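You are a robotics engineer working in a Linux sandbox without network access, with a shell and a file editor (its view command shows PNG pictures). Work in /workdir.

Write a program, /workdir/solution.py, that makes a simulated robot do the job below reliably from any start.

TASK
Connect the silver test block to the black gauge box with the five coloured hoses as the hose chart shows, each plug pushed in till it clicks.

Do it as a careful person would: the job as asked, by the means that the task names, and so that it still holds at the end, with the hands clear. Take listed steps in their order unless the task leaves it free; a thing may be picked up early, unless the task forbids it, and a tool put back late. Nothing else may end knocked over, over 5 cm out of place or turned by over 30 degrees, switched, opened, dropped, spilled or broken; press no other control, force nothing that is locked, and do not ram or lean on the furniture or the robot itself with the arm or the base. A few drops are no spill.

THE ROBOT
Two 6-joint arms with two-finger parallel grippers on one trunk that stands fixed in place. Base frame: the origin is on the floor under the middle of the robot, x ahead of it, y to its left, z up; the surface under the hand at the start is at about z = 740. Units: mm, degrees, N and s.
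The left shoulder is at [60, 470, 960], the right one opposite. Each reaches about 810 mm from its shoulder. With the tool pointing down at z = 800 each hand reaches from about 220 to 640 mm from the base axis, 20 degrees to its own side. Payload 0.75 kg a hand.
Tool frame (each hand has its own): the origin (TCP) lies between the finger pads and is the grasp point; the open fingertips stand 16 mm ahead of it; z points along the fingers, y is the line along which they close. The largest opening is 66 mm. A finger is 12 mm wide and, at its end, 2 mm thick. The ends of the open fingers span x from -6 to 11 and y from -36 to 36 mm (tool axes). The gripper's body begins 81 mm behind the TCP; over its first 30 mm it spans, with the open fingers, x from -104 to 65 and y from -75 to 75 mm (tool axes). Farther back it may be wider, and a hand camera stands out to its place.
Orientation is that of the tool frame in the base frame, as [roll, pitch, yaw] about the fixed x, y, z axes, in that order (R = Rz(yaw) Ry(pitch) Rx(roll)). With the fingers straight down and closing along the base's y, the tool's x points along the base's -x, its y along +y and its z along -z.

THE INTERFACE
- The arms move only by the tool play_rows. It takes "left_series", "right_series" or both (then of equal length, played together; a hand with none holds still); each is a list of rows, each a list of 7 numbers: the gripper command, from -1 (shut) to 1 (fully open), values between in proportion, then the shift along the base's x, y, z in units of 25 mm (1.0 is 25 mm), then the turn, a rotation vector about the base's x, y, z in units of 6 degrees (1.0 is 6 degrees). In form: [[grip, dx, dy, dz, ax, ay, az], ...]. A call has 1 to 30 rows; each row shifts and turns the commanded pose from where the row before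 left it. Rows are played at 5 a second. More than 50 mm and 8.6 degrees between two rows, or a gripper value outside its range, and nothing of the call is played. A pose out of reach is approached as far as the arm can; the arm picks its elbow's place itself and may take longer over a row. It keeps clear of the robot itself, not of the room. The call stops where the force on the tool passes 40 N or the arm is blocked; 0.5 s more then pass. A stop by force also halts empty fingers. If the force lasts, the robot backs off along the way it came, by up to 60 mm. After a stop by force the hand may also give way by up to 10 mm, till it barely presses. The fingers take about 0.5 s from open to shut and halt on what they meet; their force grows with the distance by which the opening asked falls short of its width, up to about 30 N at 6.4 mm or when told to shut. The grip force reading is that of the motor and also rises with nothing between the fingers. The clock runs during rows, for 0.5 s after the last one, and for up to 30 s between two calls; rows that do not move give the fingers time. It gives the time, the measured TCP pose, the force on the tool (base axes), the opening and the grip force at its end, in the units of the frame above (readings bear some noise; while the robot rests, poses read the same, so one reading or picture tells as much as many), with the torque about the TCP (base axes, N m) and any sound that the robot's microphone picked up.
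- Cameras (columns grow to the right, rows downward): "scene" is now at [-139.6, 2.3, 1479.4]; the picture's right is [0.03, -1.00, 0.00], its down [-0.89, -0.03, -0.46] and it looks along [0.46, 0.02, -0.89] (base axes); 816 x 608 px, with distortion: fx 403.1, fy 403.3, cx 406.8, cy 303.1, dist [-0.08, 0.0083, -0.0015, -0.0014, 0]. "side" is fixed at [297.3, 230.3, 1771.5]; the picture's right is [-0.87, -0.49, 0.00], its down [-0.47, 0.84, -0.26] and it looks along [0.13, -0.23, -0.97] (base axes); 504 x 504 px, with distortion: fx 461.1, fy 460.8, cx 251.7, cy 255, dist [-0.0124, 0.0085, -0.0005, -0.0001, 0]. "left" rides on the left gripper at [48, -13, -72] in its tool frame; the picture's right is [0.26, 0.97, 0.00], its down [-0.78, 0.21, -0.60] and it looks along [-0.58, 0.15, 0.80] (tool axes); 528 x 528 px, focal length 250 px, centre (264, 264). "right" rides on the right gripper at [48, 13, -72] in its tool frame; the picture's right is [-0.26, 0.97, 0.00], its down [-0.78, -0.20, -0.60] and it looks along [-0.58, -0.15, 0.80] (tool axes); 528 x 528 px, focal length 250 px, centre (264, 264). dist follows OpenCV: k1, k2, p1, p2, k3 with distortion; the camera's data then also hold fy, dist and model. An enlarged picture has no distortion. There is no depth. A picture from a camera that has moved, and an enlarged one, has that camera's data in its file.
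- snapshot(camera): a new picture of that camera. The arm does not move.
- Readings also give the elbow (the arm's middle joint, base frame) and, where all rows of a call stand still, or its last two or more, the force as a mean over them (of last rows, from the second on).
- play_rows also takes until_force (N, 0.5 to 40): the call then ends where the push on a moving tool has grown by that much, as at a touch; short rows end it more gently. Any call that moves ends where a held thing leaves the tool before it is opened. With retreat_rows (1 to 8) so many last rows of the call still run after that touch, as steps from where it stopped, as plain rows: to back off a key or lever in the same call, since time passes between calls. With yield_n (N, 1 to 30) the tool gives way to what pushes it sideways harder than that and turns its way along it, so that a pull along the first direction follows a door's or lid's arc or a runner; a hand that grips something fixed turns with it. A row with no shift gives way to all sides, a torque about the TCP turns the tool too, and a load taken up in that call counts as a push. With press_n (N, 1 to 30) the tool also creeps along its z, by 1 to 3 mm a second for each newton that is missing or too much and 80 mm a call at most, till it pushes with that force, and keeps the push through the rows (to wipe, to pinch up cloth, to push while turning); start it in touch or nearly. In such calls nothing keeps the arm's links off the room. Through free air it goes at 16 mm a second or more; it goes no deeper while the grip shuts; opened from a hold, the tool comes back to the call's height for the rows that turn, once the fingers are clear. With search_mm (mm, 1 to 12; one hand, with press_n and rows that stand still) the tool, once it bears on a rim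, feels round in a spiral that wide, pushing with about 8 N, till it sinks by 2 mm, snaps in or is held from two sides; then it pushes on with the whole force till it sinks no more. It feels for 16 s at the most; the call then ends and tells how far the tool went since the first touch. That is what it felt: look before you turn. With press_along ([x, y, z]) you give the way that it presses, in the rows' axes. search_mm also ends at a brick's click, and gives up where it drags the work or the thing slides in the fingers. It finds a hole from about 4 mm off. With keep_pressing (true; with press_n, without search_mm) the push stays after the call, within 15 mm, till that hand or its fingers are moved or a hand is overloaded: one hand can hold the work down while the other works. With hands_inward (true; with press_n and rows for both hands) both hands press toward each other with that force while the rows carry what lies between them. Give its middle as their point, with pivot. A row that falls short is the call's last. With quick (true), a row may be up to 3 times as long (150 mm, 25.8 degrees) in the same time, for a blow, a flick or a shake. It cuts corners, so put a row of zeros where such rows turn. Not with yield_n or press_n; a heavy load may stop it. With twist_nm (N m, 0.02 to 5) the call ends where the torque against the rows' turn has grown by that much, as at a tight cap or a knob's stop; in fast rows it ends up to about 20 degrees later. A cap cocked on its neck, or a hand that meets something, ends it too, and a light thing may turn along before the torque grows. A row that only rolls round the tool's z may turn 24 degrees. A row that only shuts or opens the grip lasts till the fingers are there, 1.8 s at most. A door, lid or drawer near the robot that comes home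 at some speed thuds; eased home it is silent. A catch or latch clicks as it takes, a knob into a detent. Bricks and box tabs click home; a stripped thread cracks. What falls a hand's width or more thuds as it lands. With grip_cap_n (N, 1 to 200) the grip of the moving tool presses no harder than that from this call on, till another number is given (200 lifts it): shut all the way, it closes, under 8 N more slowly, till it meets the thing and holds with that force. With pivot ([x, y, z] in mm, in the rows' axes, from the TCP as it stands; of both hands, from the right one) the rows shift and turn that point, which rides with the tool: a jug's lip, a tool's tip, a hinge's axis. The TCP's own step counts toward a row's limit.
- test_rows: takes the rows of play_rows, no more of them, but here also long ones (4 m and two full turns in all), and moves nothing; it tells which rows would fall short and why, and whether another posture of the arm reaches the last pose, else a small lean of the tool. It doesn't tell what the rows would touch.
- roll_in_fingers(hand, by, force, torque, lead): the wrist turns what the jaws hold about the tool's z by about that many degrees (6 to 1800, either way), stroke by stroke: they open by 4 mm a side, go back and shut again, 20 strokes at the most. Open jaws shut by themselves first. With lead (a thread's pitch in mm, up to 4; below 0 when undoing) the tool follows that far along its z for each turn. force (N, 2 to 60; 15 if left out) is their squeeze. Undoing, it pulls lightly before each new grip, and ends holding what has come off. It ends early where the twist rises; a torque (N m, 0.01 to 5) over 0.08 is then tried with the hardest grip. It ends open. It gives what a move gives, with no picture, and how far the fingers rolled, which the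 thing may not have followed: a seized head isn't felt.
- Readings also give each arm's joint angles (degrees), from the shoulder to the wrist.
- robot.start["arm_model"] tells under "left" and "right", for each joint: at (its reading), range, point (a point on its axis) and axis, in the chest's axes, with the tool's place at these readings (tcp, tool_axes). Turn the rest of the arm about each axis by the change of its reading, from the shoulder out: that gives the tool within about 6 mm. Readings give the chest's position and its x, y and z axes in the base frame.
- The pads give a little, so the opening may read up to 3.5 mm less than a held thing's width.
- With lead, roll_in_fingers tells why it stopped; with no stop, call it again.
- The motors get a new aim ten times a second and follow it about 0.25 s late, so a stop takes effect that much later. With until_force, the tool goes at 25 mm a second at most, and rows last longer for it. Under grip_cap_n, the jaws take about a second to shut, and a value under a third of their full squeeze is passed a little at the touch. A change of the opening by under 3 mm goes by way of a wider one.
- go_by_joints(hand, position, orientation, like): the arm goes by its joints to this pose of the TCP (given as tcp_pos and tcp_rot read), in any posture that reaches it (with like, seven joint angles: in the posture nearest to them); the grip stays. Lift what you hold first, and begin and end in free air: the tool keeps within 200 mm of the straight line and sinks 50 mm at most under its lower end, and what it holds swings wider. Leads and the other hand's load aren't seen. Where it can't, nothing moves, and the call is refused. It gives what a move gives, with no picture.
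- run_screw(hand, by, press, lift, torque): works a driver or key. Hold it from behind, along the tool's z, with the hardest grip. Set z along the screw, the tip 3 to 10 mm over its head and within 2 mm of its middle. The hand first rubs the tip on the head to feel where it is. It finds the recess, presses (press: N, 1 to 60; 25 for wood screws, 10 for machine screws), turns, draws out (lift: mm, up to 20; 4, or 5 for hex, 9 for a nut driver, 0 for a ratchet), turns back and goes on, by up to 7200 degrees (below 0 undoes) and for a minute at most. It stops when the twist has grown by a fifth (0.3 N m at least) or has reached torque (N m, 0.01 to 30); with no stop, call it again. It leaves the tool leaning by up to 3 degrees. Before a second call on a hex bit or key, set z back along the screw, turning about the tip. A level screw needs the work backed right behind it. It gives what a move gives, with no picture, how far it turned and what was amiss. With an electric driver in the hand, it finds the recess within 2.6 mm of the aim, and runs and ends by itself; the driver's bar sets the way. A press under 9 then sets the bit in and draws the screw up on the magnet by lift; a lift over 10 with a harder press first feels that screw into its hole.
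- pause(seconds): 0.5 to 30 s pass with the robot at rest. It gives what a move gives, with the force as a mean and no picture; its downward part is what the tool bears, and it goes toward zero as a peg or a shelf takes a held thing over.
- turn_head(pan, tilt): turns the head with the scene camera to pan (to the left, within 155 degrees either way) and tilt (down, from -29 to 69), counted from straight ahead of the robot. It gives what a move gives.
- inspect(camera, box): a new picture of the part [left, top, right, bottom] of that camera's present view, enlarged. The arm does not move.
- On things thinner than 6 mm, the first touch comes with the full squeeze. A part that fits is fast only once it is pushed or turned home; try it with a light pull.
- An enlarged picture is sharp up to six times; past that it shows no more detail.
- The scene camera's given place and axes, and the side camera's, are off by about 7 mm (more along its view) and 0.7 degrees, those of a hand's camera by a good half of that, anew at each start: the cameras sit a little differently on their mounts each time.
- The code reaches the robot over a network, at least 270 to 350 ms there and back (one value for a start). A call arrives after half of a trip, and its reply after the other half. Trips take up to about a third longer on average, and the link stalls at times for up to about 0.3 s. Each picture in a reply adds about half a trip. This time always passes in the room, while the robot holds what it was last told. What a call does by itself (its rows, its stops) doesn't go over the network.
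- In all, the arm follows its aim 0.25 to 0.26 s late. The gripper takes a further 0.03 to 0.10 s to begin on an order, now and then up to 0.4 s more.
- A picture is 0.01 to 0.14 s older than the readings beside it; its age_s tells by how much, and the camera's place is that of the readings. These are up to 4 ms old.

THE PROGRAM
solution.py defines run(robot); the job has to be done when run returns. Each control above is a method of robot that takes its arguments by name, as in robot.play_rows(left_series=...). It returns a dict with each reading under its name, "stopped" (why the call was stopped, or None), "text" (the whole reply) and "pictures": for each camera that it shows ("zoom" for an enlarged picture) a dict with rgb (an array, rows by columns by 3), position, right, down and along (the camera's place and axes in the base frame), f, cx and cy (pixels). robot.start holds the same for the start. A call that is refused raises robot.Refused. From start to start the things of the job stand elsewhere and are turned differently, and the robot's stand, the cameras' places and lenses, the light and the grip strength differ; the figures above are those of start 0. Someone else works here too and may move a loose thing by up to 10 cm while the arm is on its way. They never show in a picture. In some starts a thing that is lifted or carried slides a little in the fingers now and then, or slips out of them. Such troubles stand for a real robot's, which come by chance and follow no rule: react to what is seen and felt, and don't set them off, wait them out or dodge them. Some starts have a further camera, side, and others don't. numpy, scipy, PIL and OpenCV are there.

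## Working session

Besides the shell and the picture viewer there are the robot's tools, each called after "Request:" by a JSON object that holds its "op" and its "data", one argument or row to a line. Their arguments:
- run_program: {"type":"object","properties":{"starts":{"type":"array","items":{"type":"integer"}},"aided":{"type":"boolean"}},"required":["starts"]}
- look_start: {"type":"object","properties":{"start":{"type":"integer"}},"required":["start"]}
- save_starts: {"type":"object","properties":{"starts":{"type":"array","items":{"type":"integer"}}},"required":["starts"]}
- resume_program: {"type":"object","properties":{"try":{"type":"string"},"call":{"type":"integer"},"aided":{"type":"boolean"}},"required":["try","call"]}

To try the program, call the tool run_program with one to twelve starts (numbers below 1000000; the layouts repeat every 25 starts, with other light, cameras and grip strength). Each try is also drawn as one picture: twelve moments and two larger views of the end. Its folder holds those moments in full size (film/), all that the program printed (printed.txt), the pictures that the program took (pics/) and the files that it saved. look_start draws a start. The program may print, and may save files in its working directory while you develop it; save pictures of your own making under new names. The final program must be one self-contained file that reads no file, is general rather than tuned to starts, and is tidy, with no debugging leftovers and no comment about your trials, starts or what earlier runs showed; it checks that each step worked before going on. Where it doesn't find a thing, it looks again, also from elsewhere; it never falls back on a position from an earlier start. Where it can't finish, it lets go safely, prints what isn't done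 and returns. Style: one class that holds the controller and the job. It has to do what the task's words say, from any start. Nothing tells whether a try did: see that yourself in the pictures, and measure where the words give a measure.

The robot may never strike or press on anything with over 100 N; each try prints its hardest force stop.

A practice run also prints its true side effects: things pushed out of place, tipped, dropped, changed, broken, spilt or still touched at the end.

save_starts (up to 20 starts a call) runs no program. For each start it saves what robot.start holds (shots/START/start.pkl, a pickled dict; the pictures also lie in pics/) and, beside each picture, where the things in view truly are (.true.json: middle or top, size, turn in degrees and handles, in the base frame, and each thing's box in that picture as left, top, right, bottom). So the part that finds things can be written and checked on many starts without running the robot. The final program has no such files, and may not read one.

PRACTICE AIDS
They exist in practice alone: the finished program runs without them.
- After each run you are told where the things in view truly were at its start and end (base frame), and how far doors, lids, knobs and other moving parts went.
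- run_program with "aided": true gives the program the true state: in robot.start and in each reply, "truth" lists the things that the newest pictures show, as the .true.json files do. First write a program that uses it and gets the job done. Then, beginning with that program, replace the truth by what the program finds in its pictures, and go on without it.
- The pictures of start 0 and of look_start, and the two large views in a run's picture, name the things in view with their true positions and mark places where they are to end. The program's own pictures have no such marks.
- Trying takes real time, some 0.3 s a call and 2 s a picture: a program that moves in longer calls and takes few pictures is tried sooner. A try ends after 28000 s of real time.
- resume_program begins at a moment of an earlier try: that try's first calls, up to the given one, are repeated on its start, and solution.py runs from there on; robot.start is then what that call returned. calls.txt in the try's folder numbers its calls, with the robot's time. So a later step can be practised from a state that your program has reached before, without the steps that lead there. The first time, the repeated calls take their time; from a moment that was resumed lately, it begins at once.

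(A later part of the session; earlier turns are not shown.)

```bash
cd /workdir && sed -n 480,980p src/d_job.py
```

```text
        """Measures a lying plug anew, and returns how far it is from where it was seen last."""
        last = plug.seen
        view = self.look_down(hand, last.pos, 26)[0]
        plug.seen = self.measure_plug(hand, colour, view, last.pos, yaw_of(last.axes[:, 0]))
        return plug.seen.pos - last.pos

    def approach(self, colour, plugs):
        """Brings the fingers just above the plugs, and gets other hoses out of their way; returns who failed."""
        goals = {hand: self.plug_grasp(hand, plug, plug.entry) for hand, plug in plugs.items()}
        if not all(goals.values()):
            return [hand for hand in plugs if not goals[hand]]
        self.move({hand: (goal.pos - 22 * goal.axes[:, 2], goal.axes) for hand, goal in goals.items()}, step=12)
        for hand, goal in goals.items():
            correction = self.look_again(hand, colour, plugs[hand])
            if plugs[hand].seen.quality < 0.42:
                return [hand]
            if plugs[hand].crowded:
                # The fingers go down close to the plug and then spread, or they would trap the other hose.
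                self.opening[hand] = WEDGE_OPENING
                for height in (15, 7, 0):
                    self.glide(hand, goal.pos + correction - height * goal.axes[:, 2])
                self.grip([hand], goal.opening + 10)
        return []

    def close_in(self, colour, plugs):
        """Brings the open fingers round the plugs' hexagons; returns the hands that failed."""
        hands, off = list(plugs), {}
        for allowance in (0, 3, 5):
            goals = {hand: self.plug_grasp(hand, plugs[hand]) for hand in hands}
            if not all(goals.values()):
                return [hand for hand in hands if not goals[hand]]
            self.opening.update({hand: goal.opening for hand, goal in goals.items()})
            self.move({hand: (goal.pos, goal.axes) for hand, goal in goals.items()}, step=6)
            for hand, goal in goals.items():
                correction = self.look_again(hand, colour, plugs[hand])
                pos, axes = self.pose[hand]
                blocked = pos[2] - goal.pos[2]
                if plugs[hand].seen.quality < 0.42 or blocked > 8:
                    return [hand]
                off[hand] = abs((goal.pos + correction + UP * np.clip(blocked, 0, allowance) - pos) @ axes)
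            hands = [hand for hand in hands if np.any(off[hand] > [3, 3, 2.5])]
            if not hands:
                break
        return [hand for hand in hands if off[hand].max() > 5]

    def check_hold(self, hand, colour, view=None):
        """Measures where the plug sits in the fingers, and tells whether it can be plugged in so."""
        gap, last = self.reply[f"{hand}_finger_gap"], self.held[hand]
        last.firm = False
        if not 12 < gap < 17.5:
            note("EMPTY", hand, gap)  #dbg
            return False
        view = view or self.look(hand, IN_HAND + lattice([-26, 26], [-12, 12], [-8, 10]))
        plug = fit_plug(view, colour, last.pos, last.axes)
        if plug.quality < max(0.6, last.quality - 0.05):
            sought = seek_plug(view, colour, IN_HAND + [0, 0, 2], tool_axes(0, PITCH).T, 9, [0], range(-44, 21, 4))
            plug = max(plug, sought, key=lambda found: found.quality)
        note("held", hand, plug.pos, "pitch", self.pitch_in_hand(plug), "yaw", np.degrees(plug.axes[1, 0]), "q", plug.quality, "gap", gap); shot(view, plug)  #dbg
        if plug.quality > 0.45:
            plug.firm = 14 < self.pitch_in_hand(plug) < 42 and plug.pos[2] < FINGER_TIP + 1.5
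            self.held[hand] = plug
        if not self.held[hand].firm: note("BADHOLD", hand)  #dbg
        return self.held[hand].firm

    @staticmethod
    def pitch_in_hand(plug):
        return np.degrees(np.arcsin(plug.axes[2, 0]))

    def spot_plugs(self, colour, plugs):
        """Takes the hands above the plugs, turned like them; returns the hands that do not see theirs."""
        askew = list(plugs)
        for _ in range(2):
            self.hover({hand: (plugs[hand].pos, plugs[hand].yaw, plugs[hand].pitch) for hand in askew})
            unseen = [hand for hand in askew if not self.spot_plug(hand, colour, plugs[hand])]
            if unseen:
                return unseen
            askew = [hand for hand in askew if plugs[hand].seen.axes[:, 0] @ heading(plugs[hand].yaw)[:, 0] < 0.8]
            if not askew:
                break
            for hand in askew:
                plugs[hand].yaw = yaw_of(plugs[hand].seen.axes[:, 0])
        return askew

    def lift(self, colour, plugs, height):
        """Grips and lifts the plugs, or puts them down again and returns the hands whose hold is poor."""
        self.relax(plugs)
        self.grip(plugs, 0)
        low, high, leaning = {}, {}, {}
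        for hand, plug in plugs.items():
            # A leaning hand first draws its plug to where it could be gripped upright.
            (pos, axes), way = self.pose[hand], plug.seen.axes[:, 0]
            side = np.cross(UP, way)
            leaning[hand] = axes[:, 2] @ side
            low[hand] = pos - 115 * leaning[hand] * side - 5 * way + 5 * UP, axes
            high[hand] = low[hand][0] + (height - 5) * (UP - way / 4), axes
            self.held[hand] = SimpleNamespace(pos=IN_HAND, axes=tool_axes(0, plug.pitch).T, quality=1)
        self.move(low, high, step=12)
        failed = [hand for hand in plugs if not self.check_hold(hand, colour)
                  or (abs(leaning[hand]) > 0.1 and self.held[hand].pos[2] > FINGER_TIP - 0.7)]
        holding = {hand: pose for hand, pose in low.items() if self.reply[f"{hand}_finger_gap"] > 3}
        if failed and holding:
            self.move(holding, step=15)
        return failed

    def pick(self, colour, plugs, height=45.0):
        """Takes up all these plugs, one with each hand, or none; False if none."""
        for hand, plug in plugs.items():
            plug.pitch = self.posture(hand, colour)[0]
        failed = (self.spot_plugs(colour, plugs) or self.approach(colour, plugs) or self.close_in(colour, plugs)
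                  or self.lift(colour, plugs, height))
        if failed:
            note("MISSED", failed)  #dbg
            self.misses.update((colour, hand) for hand in failed)
            self.let_go(list(plugs))
        return not failed

    def let_go(self, hands, back=0.0):
        """Opens the fingers and draws them off, also back from the pin's side."""
        self.grip(hands, GRASP_OPENING)
        for hand in hands:
            self.held.pop(hand, None)
        self.move({hand: (self.pose[hand][0] + self.pose[hand][1] @ [back, 0, -55], self.pose[hand][1])
                   for hand in hands}, step=15)

    # ------------------------------------------------------------ making room

    def clear_spot(self, hand, colour, stub, taker, far_end):
        """Place and yaw at which a hand lets go so that the plug, stub from its fingers, lies free for the taker."""
        side = SIDE[taker]
        own = ndimage.binary_dilation(self.bench.maps[colour] > 0.4, disc(4))
        room = ndimage.distance_transform_edt(self.bench.bare | own)
        spots = lattice(range(280, 521, 10), side * np.arange(-20, 360, 10), [LYING_Z])
        other, choices = OTHER[hand], []
        for yaw in side * np.array(LAY_YAWS):
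            way = heading(yaw)[:, 0]
            score = np.min([np.minimum(room[cell_of(spots + k * way)], 40) for k in (-20, 0, 20, 35)], 0)
            score = score - 0.05 * distance(spots, [340, 200 * side]) + 0.1 * abs(yaw)
            for arm in (self.arms[hand], self.arms[taker]):
                score -= 0.5 * np.maximum(0, wrist_span(arm, spots, tool_axes(yaw, PITCH)) - (LONGEST_SPAN - 45))
            score -= np.maximum(0, 270 - (spots - stub * way)[:, 0])
            if other in self.held or (colour, other) in self.latched:
                anchor = self.pose[other][0] if other in self.held else self.socket(other, colour)
                score -= np.maximum(0, distance(spots - stub * way, anchor) + stub - (HOSE_LENGTH - 60))
            elif far_end is not None:
                # The stiff hose would push its other plug off the bench or into other things.
                score -= np.maximum(0, distance(self.pose[hand][0], far_end) - 10 - distance(spots - stub * way, far_end))
            choices.append((score.max(), spots[score.argmax()] - stub * way + self.offset[hand] * [1, 1, 0], yaw))
        return max(choices, key=lambda choice: choice[0])[1:]

    def lay_down(self, hand, colour, stub=0.0, far_end=None, across=False):
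        """Puts the plug or hose that the hand holds on a clear spot of its side of the bench, or across."""
        if self.reply[f"{hand}_finger_gap"] > 1.5:
            pitch = np.clip(self.pitch_in_hand(self.held[hand]), -10, 30) if hand in self.held else HOSE_PITCH
            spot, yaw = self.clear_spot(hand, colour, stub, OTHER[hand] if across else hand, far_end)
            note("LAY", hand, spot, yaw, stub)  #dbg
            start, axes = self.pose[hand][0], tool_axes(yaw, pitch)
            lifted = start + 40 * unit((spot - start) * [1, 1, 0]) + UP * max(0, BENCH + 100 - start[2])
            if self.move({hand: (lifted, self.pose[hand][1])}, {hand: (spot + 90 * UP, axes)}, step=20):
                self.move({hand: (spot + 14 * UP, axes)}, step=15)
            else:
                self.move({hand: (np.r_[self.pose[hand][0][:2], CARRY_Z], self.pose[hand][1])}, step=15)
        self.let_go([hand])

    def room_on_hose(self, maps, colour):
        """How far each cell of this hose is from the other colours; zero off the hose."""
        others = np.max([maps[other] for other in COLOURS if other != colour], 0) > 0.5
        others = cv2.morphologyEx(others.astype(np.uint8), cv2.MORPH_OPEN, disc(1)) > 0
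        return np.minimum(ndimage.distance_transform_edt(~others), 22) * (thin_parts(maps[colour]) > 0.5)

    def spot_hose(self, hand, colour, guess, direction):
        """Place and direction of a free part of the hose near guess, from a hand above it; or None."""
        _, corner, tones = self.look_down(hand, guess, 45)
        room = self.room_on_hose({other: likeness(tones, other) for other in COLOURS}, colour)
        cells = np.argwhere(room > 0)
        if len(cells) < 50:
            return None
        best = cells[np.argmax(room[tuple(cells.T)] - 0.4 * distance(cells + corner, guess))]
        near = cells[distance(cells, best) < 12]
        along = np.r_[np.linalg.svd(near - near.mean(0), full_matrices=False)[2][0], 0]
        note("take", hand, near.mean(0) + corner - guess[:2], yaw_of(along), room[tuple(best)])  #dbg
        return np.r_[near.mean(0) + corner, guess[2]], along * np.sign(along @ direction)

    def take_hose(self, hand, colour, place, direction):
        """Grips the hose near this surveyed place; False if the fingers did not get it alone."""
        self.hover({hand: (place, yaw_of(direction), HOSE_PITCH)})
        seen = place + self.offset[hand], direction
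        for height in (30, 7):
            seen = self.spot_hose(hand, colour, *seen)
            goal = seen and self.grasp_pose(hand, place, *seen, HOSE_PITCH)
            if not goal:
                return False
            self.opening[hand] = NARROW_OPENING
            self.move({hand: (goal.pos + height * UP, goal.axes)}, step=12)
        for opening in (12, 0):
            self.touch(hand, -UP, 25)
            self.relax([hand])
            self.grip([hand], opening)
        note("took", self.reply[f"{hand}_finger_gap"], self.reply[f"{hand}_ft_force"], self.pose[hand][0] - goal.pos)  #dbg
        return 2 < self.reply[f"{hand}_finger_gap"] < 9

    def fetch(self, hand, colour, course):
        """Draws a plug that cannot be gripped into the open by its hose; False if no part of it is free."""
        course = course if hand == "left" else course[::-1]
        unseen = max(0, HOSE_LENGTH + 25 * len(self.open_ends(colour)) - length_of(course))
        room = self.room_on_hose(self.bench.maps, colour)[cell_of(course)]
        stubs = np.r_[0, np.cumsum(distance(course[1:], course[:-1]))] + unseen
        usable = [i for i in range(5, len(course) - 5, 4) if stubs[i] > 45 and room[i] > 8 and course[i][0] > 205]
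        wanted = 45 + 35 * (self.fumbles[colour, hand] % 4)
        for i in sorted(usable, key=lambda i: abs(stubs[i] - wanted) - 8 * room[i] + 5 * max(0, 245 - course[i][0]))[:16]:
            place, direction = np.r_[course[i], HOSE_Z], np.r_[unit(course[i - 5] - course[i + 5]), 0]
            if self.grasp_pose(hand, place, place + self.offset[hand], direction, HOSE_PITCH):
                note("FETCH", hand, colour, course[i], stubs[i], room[i])  #dbg
                if self.take_hose(hand, colour, place, direction):
                    self.lay_down(hand, colour, min(stubs[i], 300), course[-1] + self.offset[hand][:2])
                    self.misses[colour, hand] = 0
                else:
                    note("FUMBLED")  #dbg
                    self.let_go([hand])
                    self.fumbles[colour, hand] += 1
                return True
        return False

    def take_dial(self, hand, dial, edge, tipping):
        """Grips a dial from before and behind, to tip it round an edge; False if the fingers missed it."""
        arm, yaw = self.arms[hand], yaw_of(self.boxes["right"].axes[:, 0])
        leans = sorted(lattice(range(5, 46, 5), range(15, 41, 5)), key=np.linalg.norm)
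        for twist, pitch in leans:
            axes = tool_axes(yaw - SIDE[hand] * (90 - twist), pitch)
            if all(wrist_span(arm, edge + rot @ (dial - edge), rot @ axes) < LONGEST_SPAN - 12
                   for rot in (np.eye(3), tipping)):
                break
        note("dial grip", twist, pitch)  #dbg
        corner = axes @ [7.0, 0, FINGER_TIP]
        self.opening[hand] = FULL_OPENING
        self.move({hand: (dial - corner - 80 * axes[:, 2] + 50 * UP, axes)})
        for back, height in ((30, 20), (8, 10)):
            self.move({hand: (dial - corner - back * axes[:, 2] + height * UP, axes)}, step=12)
            view = self.look_down(hand, dial, 45)[0]
            pos, now = self.pose[hand]
            found = find_dial(view, (dial - pos) @ now, now.T)
            if found is None:
                return False
            note("   moved", pos + now @ found - dial)  #dbg
            dial = pos + now @ found
        self.opening[hand] = 60
        self.move(*({hand: (dial - corner + height * UP, axes)} for height in (5, -15)), step=6)
        note("down", self.pose[hand][0] + corner - dial, self.reply[hand + "_ft_force"])  #dbg
        self.relax([hand])
        self.grip([hand], 0)
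        return 44 < self.reply[f"{hand}_finger_gap"] < 50

    def draw_out(self, colour, hose):
        """Draws the hose out by its left plug while the right hand tips the gauge box off it."""
        box, free = self.boxes["right"], False
        if "left" not in hose.plugs or not self.pick(colour, {"left": hose.plugs["left"]}, height=15):
            return
        dial, lever, axis, angle, pull = DIAL, DIAL[0], -box.axes[:, 1], 28, ([-20, 200, 60], [-60, 380, 150])
        if hose.pinned.get("left", 0) < 8:
            # The hose runs under the front edge, so the box goes backward, by a dial clear of the chart.
            dial, lever, axis = DIAL - [0, SOCKET_PITCH["right"], 0], DIAL[0] - BOX_SIZE["right"][0], -axis
            angle, pull = 15, ([-160, -45, 50], [-180, 190, 70])
        dial, to_edge = box.pos + self.offset["right"] + box.axes @ dial, -box.axes @ [lever, 0, SOCKET_Z + DIAL[2] - BENCH]
        if self.take_dial("right", dial, dial + to_edge, turn(axis * np.radians(angle))):
            (pos, upright), radius = self.pose["right"], 10 * UP - to_edge
            arc = SimpleNamespace(pivot=pos - radius, radius=radius, axis=axis, upright=upright, force=3.0)
            if self.swing("right", arc, angle):
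                pos, axes = self.pose["left"]
                free = self.move(*({"left": (pos + shift, axes)} for shift in pull), step=15)
            if self.reply["right_finger_gap"] > 40:
                self.swing("right", arc, 0)
        self.relax(["right"])
        self.grip(["right"], 60)
        self.park(["right"])
        across = free and self.pose["left"][0][1] > 450
        if across:
            self.move({"left": (np.array([340, 600, BENCH + 300]), tool_axes(45, PITCH))},
                      {"left": (np.array([300, 250, BENCH + 230]), tool_axes(0, PITCH))})
        if free:
            self.lay_down("left", colour, across=across)
        else:
            self.let_go(["left"])

    # ------------------------------------------------------------ plugging in

    def facing(self, hand, socket, true_axes, gap, aside=0.0):
        """The pose, as read, that holds the pin gap before the socket and aside of the line of sight."""
        plug, inward = self.held[hand], self.boxes[hand].axes[:, 0]
        true_axes = turn_onto(true_axes @ plug.axes[:, 0], inward) @ true_axes
        tip = plug.pos + PIN_TIP * plug.axes[:, 0] + [0, aside, 0]
        return socket - gap * inward - true_axes @ tip, true_axes @ self.skew[hand].T

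    def sight_line(self, hand):
        """How far aside of the pin a socket has to be for the camera to see it between the fingers."""
        eye = self.camera[hand].pos[1]
        return np.sign(eye) * np.clip(22 - 2.1 * abs(eye), -10, 0)

    def carry(self, colour, hose):
        """Takes the held plugs before their sockets; False if the hose caught on something."""
        ready = {}
        for hand in self.held:
            axes = tool_axes(yaw_of(self.boxes[hand].axes[:, 0]), *self.posture(hand, colour))
            pos, axes = self.facing(hand, self.socket(hand, colour) + self.offset[hand], axes, 60, self.sight_line(hand))
            ready[hand] = np.r_[pos[:2], CARRY_Z], axes
        now = {hand: self.pose[hand] for hand in ready}
        if len(ready) == 2 and not any(self.open_ends(other) for other in hose.under):
            # High and near the robot, other loops slide off it; laid down going forward, it pushes none away.
            stages = [{hand: (np.r_[max(pos[0] - 30, 260), pos[1], BENCH + 140], axes) for hand, (pos, axes) in now.items()},
                      {hand: (np.r_[np.clip(pos[0], 260, 300), pos[1], BENCH + 280], axes) for hand, (pos, axes) in now.items()},
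                      {hand: (np.r_[max(pos[0] - 150, 270), pos[1], BENCH + 230], axes) for hand, (pos, axes) in ready.items()}]
        else:
            stages = [{hand: (np.r_[(pos[:2] * 3 + ready[hand][0][:2]) / 4, BENCH + 130], axes)
                       for hand, (pos, axes) in now.items()},
                      {hand: (pos + [-40, 0, 55], axes) for hand, (pos, axes) in ready.items()}]
        if self.move(*stages, ready, step=25):
            return True
        lost = [hand for hand in ready if self.reply[f"{hand}_finger_gap"] < 3]
        if lost:
            self.let_go(lost)
        return bool(lost) and (not self.held or self.carry(colour, hose))

    def find_socket(self, hand, colour, guess, spread, reach):
        """Measures plug and socket in one picture, and from the socket the tool's true axes."""
        pos, axes = self.pose[hand]
        box, plug = self.boxes[hand], self.held[hand]
        near = (guess - pos) @ axes @ self.skew[hand]
        view = self.look(hand, np.vstack([plug.pos + lattice([-16, 22], [-9, 9], [-9, 9]),
                                          near + (11 + reach / 2) * lattice([0], [-1, 1], [-1, 1])]))
        if not self.check_hold(hand, colour, view):
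            return None
        plug = self.held[hand]
        self.hide_fingers(view, hand)
        for length, radius in ((13.0, 8.7), (PIN_TIP, 3.2)):
            hide(view, np.array([heading(0, roll) @ [x, 0, radius] for x in (0, length)
                                 for roll in range(0, 360, 30)]) @ plug.axes.T + plug.pos)
        pos, axes = self.pose[hand]
        true_axes = axes @ self.skew[hand]
        found = fit(view, socket_outline, likeness(view.tones, "brass"), (guess - pos) @ true_axes,
                    true_axes.T @ box.axes, [spread] * 3 + [min(spread / 2, 4)] * 3, reach)
        note("socket", hand, "q", found.quality, "shown", found.shown, "sd", found.sd[:3], np.degrees(found.sd[3:]), "rel", plug.axes.T @ (found.pos - plug.pos)); shot(view, found)  #dbg
        if found.quality < 0.3 or found.shown < 0.25:
            return None
        true_axes = box.axes @ found.axes.T
        self.skew[hand] = axes.T @ true_axes
        note("   at", pos + true_axes @ found.pos, pos + true_axes @ found.pos - guess, "skew", np.degrees(turn_between(np.eye(3), self.skew[hand])))  #dbg
        return pos + true_axes @ found.pos

    def true_axes(self, hand):
        return self.pose[hand][1] @ self.skew[hand]

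    def mouth(self, hand, socket):
        """Where the tool is when the pin is at the mouth of the socket."""
        plug = self.held[hand]
        return socket - self.true_axes(hand) @ (plug.pos + PIN_TIP * plug.axes[:, 0])

    def line_up(self, hand, colour):
        """Brings the pin just before its socket, and returns where that is."""
        guess, inward = self.socket(hand, colour) + self.offset[hand], self.boxes[hand].axes[:, 0]
        socket = None
        for aside in (0, 10, -10):
            self.move(*({hand: self.facing(hand, guess, self.true_axes(hand), gap, self.sight_line(hand) + aside)}
                        for gap in (52, 38)), step=10)
            socket = self.find_socket(hand, colour, guess, 10, 16)
            if socket is not None or not self.held[hand].firm:
                break
        if socket is None:
            return None
        self.offset[hand] = self.offset[hand] + socket - guess
        self.move({hand: self.facing(hand, socket, self.true_axes(hand), 22, 0.6 * self.sight_line(hand))}, step=4)
        socket = self.find_socket(hand, colour, socket, 3, 4)
        if socket is None:
            return None
        self.move({hand: self.facing(hand, socket, self.true_axes(hand), 14)}, step=4)
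        self.glide(hand, self.mouth(hand, socket) - 10 * inward)
        closer = self.find_socket(hand, colour, socket, 1.2, 0)
        if not self.held[hand].firm:
            return None
        socket = socket if closer is None else closer
        for gap in (7, 4.5, 2.5, 1):
            self.glide(hand, self.mouth(hand, socket) - gap * inward)
        note("lined", self.boxes[hand].axes.T @ self.true_axes(hand) @ self.held[hand].axes[:, 0] * 57.3, "q", np.degrees(self.joints[hand]))  #dbg
        return socket

    def astray(self, hand, socket):
        """Depth of the pin, and how far it is to the left of and above the socket's axis."""
        return (self.pose[hand][0] - self.mouth(hand, socket)) @ self.boxes[hand].axes

    def slide_in(self, hand, socket):
        """Slides the pin in as far as the catch with a few newtons; False if it meets the rim."""
        inward, clicks = self.boxes[hand].axes[:, 0], self.clicks
        force, short = 0.0, 0.0
        for _ in range(14):
            depth = self.astray(hand, socket)[0]
            change = self.joint_step(hand, (2 - 0.9 * short) * inward)
            force += 0.8 * short
            aim = self.aim[hand] + change if short else self.step_aim(hand, change)[0]
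            if not self.pull_joints({hand: aim + self.load(hand, 0.8 * short * inward)}):
                break
            short = np.clip(2 + depth - self.astray(hand, socket)[0], 0.01, 2)
            note("  slide F %.1f" % force, self.astray(hand, socket), "lead", np.degrees(self.aim[hand] - self.joints[hand]), self.reply[hand + "_ft_force"], self.reply.get("heard") or "")  #dbg
            if self.clicks > clicks or force > 6 or self.astray(hand, socket)[0] > SEAT + 2 - 1.75 * short:
                break
        return self.astray(hand, socket)[0] > SEAT - 3

    def press_home(self, hand, socket):
        """Raises the push step by step till the catch clicks."""
        inward, clicks, start = self.boxes[hand].axes[:, 0], self.clicks, self.astray(hand, socket)[0]
        for _ in range(8):
            change = self.joint_step(hand, 0.4 * inward) + self.load(hand, 2 * inward)
            moving = self.pull_joints({hand: self.aim[hand] + change})
            note("  press", self.astray(hand, socket), "lead", np.degrees(self.aim[hand] - self.joints[hand]), self.reply[hand + "_ft_force"], self.reply.get("heard") or "")  #dbg
            if self.clicks > clicks or not moving or self.astray(hand, socket)[0] > start + 6:
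                break

    def plug_in(self, hand, colour):
        """Latches the held plug in its socket and lets go of it; False if that did not work."""
        for _ in range(3):
            clicks = self.clicks
            socket = self.line_up(hand, colour)
            if socket is not None:
                seated = self.slide_in(hand, socket)
                if seated and self.clicks == clicks:
                    self.press_home(hand, socket)
                self.relax([hand])
                note("RESULT", colour, hand, "lean", self.posture(hand, colour), "seated", seated, "click", self.clicks > clicks, self.astray(hand, socket))  #dbg
                if self.clicks > clicks:
                    self.latched.add((colour, hand))
                    self.let_go([hand], back=8)
                    return True
            else: note("NOSOCKET", hand)  #dbg
            self.move({hand: (self.pose[hand][0] - 25 * self.boxes[hand].axes[:, 0], self.pose[hand][1])}, step=6)
            if not self.held[hand].firm:
                break
        return False

    # ------------------------------------------------------------ the whole job

    def graspable(self, hand, plug, latched):
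        return any(self.grasps(hand, plug.pos, heading(plug.yaw)[:, 0], PITCH, latched))

    def next_hose(self, hoses):
        """The first hose of the order in which the hoses get least in each other's way."""
        outwards = -np.array([self.boxes[hand].axes[:2, 0] for hand in HANDS])
        costs = {}
        for first, hose in hoses.items():
            sockets = np.array([self.socket(hand, first)[:2] for hand in HANDS])
            loop = np.vstack([sockets + 15 * outwards, hose_loop(sockets + 38 * outwards, outwards)])
            doubt = 10 + 0.07 * cdist(loop, sockets).min(1)
            for later, other in hoses.items():
                gaps = [np.maximum(distance(loop, plug.pos) - 16, 0) for plug in other.plugs.values()]
                blocked = sum(self.graspable(hand, plug, self.latched) and not self.graspable(
                    hand, plug, self.latched | {(first, end) for end in HANDS}) for hand, plug in other.plugs.items())
                costs[first, later] = (
                    sum(8 * np.exp(-0.5 * (gap / doubt) ** 2).max() for gap in gaps) + 20 * blocked
                    + sum(10 * (later in plug.near) for plug in hose.plugs.values()) + 9 * (later in hose.under)
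                    + 3 * self.setbacks[first] + 0.003 * (other.course[:, 0].mean() - hose.course[:, 0].mean()))
        order = min(permutations(hoses), key=lambda order: sum(
            costs[first, later] for i, first in enumerate(order) for later in order[i + 1:]))
        note("order", order, [round(costs[a, b], 1) for i, a in enumerate(order) for b in order[i + 1:]])  #dbg
        return order[0]

    def serve(self, colour, hose):
        """Connects a hose, or first frees it or brings an end of it to where its plug can be gripped."""
        note("==== connect", colour)  #dbg
        if hose.pinned:
            self.draw_out(colour, hose)
            return
        for hand in self.open_ends(colour):
            plug = hose.plugs.get(hand)
            free = plug and self.grasp_pose(hand, plug.pos, plug.pos + self.offset[hand], heading(plug.yaw)[:, 0], PITCH)
            if (not free or self.misses[colour, hand] > 1) and self.fetch(hand, colour, hose.course):
                return
        if hose.plugs and self.pick(colour, hose.plugs) and self.carry(colour, hose):
            for hand in list(self.held):
                self.plug_in(hand, colour)
        for hand in list(self.held):
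            self.lay_down(hand, colour)

    def run(self):
        self.calibrate()
        for rounds_left in range(ROUNDS, -1, -1):
            self.park()
            if not self.survey():
                print("The test block or the gauge box is not to be found.")
                break
            if rounds_left == ROUNDS:
                self.sight_sockets()
            hoses = self.find_hoses() if rounds_left else {}
            if not hoses:
                break
            colour = next((colour for colour in hoses if hoses[colour].pinned), None) or self.next_hose(hoses)
            before = len(self.latched)
            self.serve(colour, hoses[colour])
            self.setbacks[colour] += 0.5 * (len(self.latched) == before)
        missing = [f"{colour} hose at the {BOX_NAME[hand]}" for colour in COLOURS for hand in self.open_ends(colour)]
        print("Not connected: " + ", ".join(missing) if missing else "All five hoses are connected.")


def run(robot):
    HoseJob(robot).run()
```

```bash
cd /workdir && cat src/b_geo.py src/dev.py
```

```text
# ---------------------------------------------------------------- geometry

def ramp(x, start, end):
    return np.clip((x - start) / (end - start), 0, 1)


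def unit(v):
    return v / np.maximum(np.linalg.norm(v, axis=-1, keepdims=True), 1e-9)


def turn(rotvec):
    return Rotation.from_rotvec(rotvec).as_matrix()


def turn_between(before, after):
    return Rotation.from_matrix(after @ before.T).as_rotvec()


def turn_onto(a, b):
    """The smallest rotation that takes direction a to direction b."""
    normal = np.cross(a, b)
    return turn(unit(normal) * np.arctan2(np.linalg.norm(normal), a @ b))


def heading(yaw, roll=0.0):
    """Axes whose x is level and points along yaw."""
    return Rotation.from_euler("ZX", [yaw, roll], degrees=True).as_matrix()


def rolls(angles):
    return turn(np.outer(np.radians(angles), [1, 0, 0]))


def yaw_of(direction):
    return np.degrees(np.arctan2(direction[1], direction[0]))


def tool_axes(yaw, pitch=0.0, roll=0.0):
    """Fingers down round a plug that points along yaw; pitch leans them toward its pin."""
    return heading(yaw, roll) @ turn([0, np.radians(180 - pitch), 0])


def lattice(*ranges):
    return np.stack(np.meshgrid(*ranges, indexing="ij"), -1).reshape(-1, len(ranges)).astype(float)


def distance(a, b):
    return np.linalg.norm(np.asarray(a)[..., :2] - np.asarray(b)[..., :2], axis=-1)


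def length_of(course):
    return distance(course[1:], course[:-1]).sum()


def hose_loop(starts, outwards):
    """How a hose will lie whose ends leave these places in these directions."""
    part = np.linspace(0, 1, 60)[:, None]
    for handle in range(60, 400, 10):
        a, d = starts
        b, c = starts + handle * outwards
        loop = (1 - part) ** 3 * a + 3 * part * (1 - part) * ((1 - part) * b + part * c) + part ** 3 * d
        if length_of(loop) > HOSE_LENGTH:
            break
    return loop


def make_arm(model, chest):
    used = [i for i, axis in enumerate(model["axis"]) if np.any(axis)]
    return SimpleNamespace(
        used=used, at=np.radians(model["at"])[used], range=np.radians(model["range"])[used],
        points=np.array(model["point"])[used] + chest, axes=unit(np.array(model["axis"])[used]),
        tcp=np.array(model["tcp"]) + chest,
        tool=Rotation.from_matrix(np.transpose(model["tool_axes"])).as_matrix())


def forward(arm, joints):
    """Place and axes of the tool, and the Jacobian."""
    rot, shift, axes, points = np.eye(3), np.zeros(3), [], []
    for axis, point, step in zip(arm.axes, arm.points, turn(arm.axes * (joints - arm.at)[:, None])):
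        axes.append(rot @ axis)
        points.append(rot @ point + shift)
        shift = shift + rot @ (point - step @ point)
        rot = rot @ step
    tcp = rot @ arm.tcp + shift
    return tcp, rot @ arm.tool, np.c_[np.cross(axes, tcp - np.array(points)), axes].T


def inverse(arm, pos, axes, joints):
    weight = np.array([1, 1, 1, WRIST, WRIST, WRIST])
    for _ in range(40):
        now, rot, jacobian = forward(arm, joints)
        jacobian = jacobian * weight[:, None]
        error = np.r_[pos - now, turn_between(rot, axes)] * weight
        step = np.linalg.solve(jacobian.T @ jacobian + 25 * np.eye(6), jacobian.T @ error)
        joints = joints + step * min(1, 0.3 / max(abs(step).max(), 1e-9))
        if abs(step).max() < 1e-6:
            break
    return joints


def wrist_span(arm, pos, axes):
    return np.linalg.norm(pos - WRIST * axes[:, 2] - arm.points[1], axis=-1)


def leaned(arm, pos, axes):
    """These axes, leaned away from the shoulder as far as is needed to reach pos."""
    for _ in range(140):
        if wrist_span(arm, pos, axes) < LONGEST_SPAN:
            break
        axes = turn(np.radians(0.5) * unit(np.cross(axes[:, 2], pos - arm.points[1]))) @ axes
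    return axes




# ======== dev only
import pickle, traceback, os
np.set_printoptions(precision=2, suppress=True, linewidth=220)
cv2.setNumThreads(1)
_dbg = open('dbg.txt', 'w'); _job = []; _log = []; _shots = [0]
def note(*a):
    t = _job[0].reply['t'] if _job and hasattr(_job[0], 'reply') else 0
    print('%5.1f' % t, *[('%.2f' % x if isinstance(x, (float, np.floating)) else x) for x in a], file=_dbg, flush=True)
def shot(view, found):
    im = np.clip(255 * (view.rgb / 255) ** 0.7, 0, 255).astype('uint8')
    edge = cv2.morphologyEx(view.clear, cv2.MORPH_GRADIENT, np.ones((2, 2))) > 0
    im[edge] = (0, 160, 255)
    for u, w in zip(project(view, found.points @ found.axes.T + found.pos), found.support):
        cv2.circle(im, tuple(np.round(u * 8).astype(int).tolist()), 10, (255, 0, 255) if w > 0.25 else (255, 255, 0), -1, cv2.LINE_AA, 3)
    _shots[0] += 1
    cv2.imwrite('o%03d.jpg' % _shots[0], im[:, :, ::-1], [1, 85]); print('      -> o%03d' % _shots[0], file=_dbg)
def peeked(views):
    V = [SimpleNamespace(**{**vars(v), 'tones': v.rgb}) for v in views]
    _shots[0] += 1; im = top_view(V, LYING_Z)[::-1, ::-1, ::-1]
    cv2.imwrite('o%03d.jpg' % _shots[0], np.clip(255 * (im / 255) ** 0.8, 0, 255).astype('uint8')); note('PEEK'); print('      -> o%03d' % _shots[0], file=_dbg)
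_kept = []; _zooms = [0]
def keep(view, *args):
    _kept.append((_zooms[0] - 1, _job[0].reply['t'], {h: _job[0].reply[h + '_finger_gap'] for h in HANDS}, dict(_job[0].mat), view.pos, view.axes, view.f, view.centre, bool(view.clear.min() < 1), args))
class _Robot:
    def __init__(s, r): s._r = r; s.start = r.start; s.Refused = r.Refused; s.n = 0
    def __getattr__(s, name):
        def call(**kw):
            r = getattr(s._r, name)(**kw); s.n += 1; _zooms[0] += name == 'inspect'
            rec = {k: v for k, v in r.items() if k not in ('pictures', 'text')}
            rec['pics'] = {k: {a: b for a, b in p.items() if a != 'rgb'} for k, p in (r.get('pictures') or {}).items()}
            _log.append((name, kw, rec))
            if r.get('heard'): note('HEARD', r['heard'], 'call', s.n)
            if name == 'test_rows' and 'every row is in reach' not in r['text']: note('test_rows:', r['text'][:200].replace('\n', ' '))
            return r
        return call
def run(robot):
    job = HoseJob.__new__(HoseJob); _job.append(job)
    try:
        job.__init__(_Robot(robot)); job.run()
    except Exception:
        print(traceback.format_exc()[-900:]); note(traceback.format_exc())
    finally:
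        pickle.dump(_kept, open('kept.pkl', 'wb'))
        pickle.dump((robot.start['arm_model'], _log), open('log.pkl', 'wb'))
```

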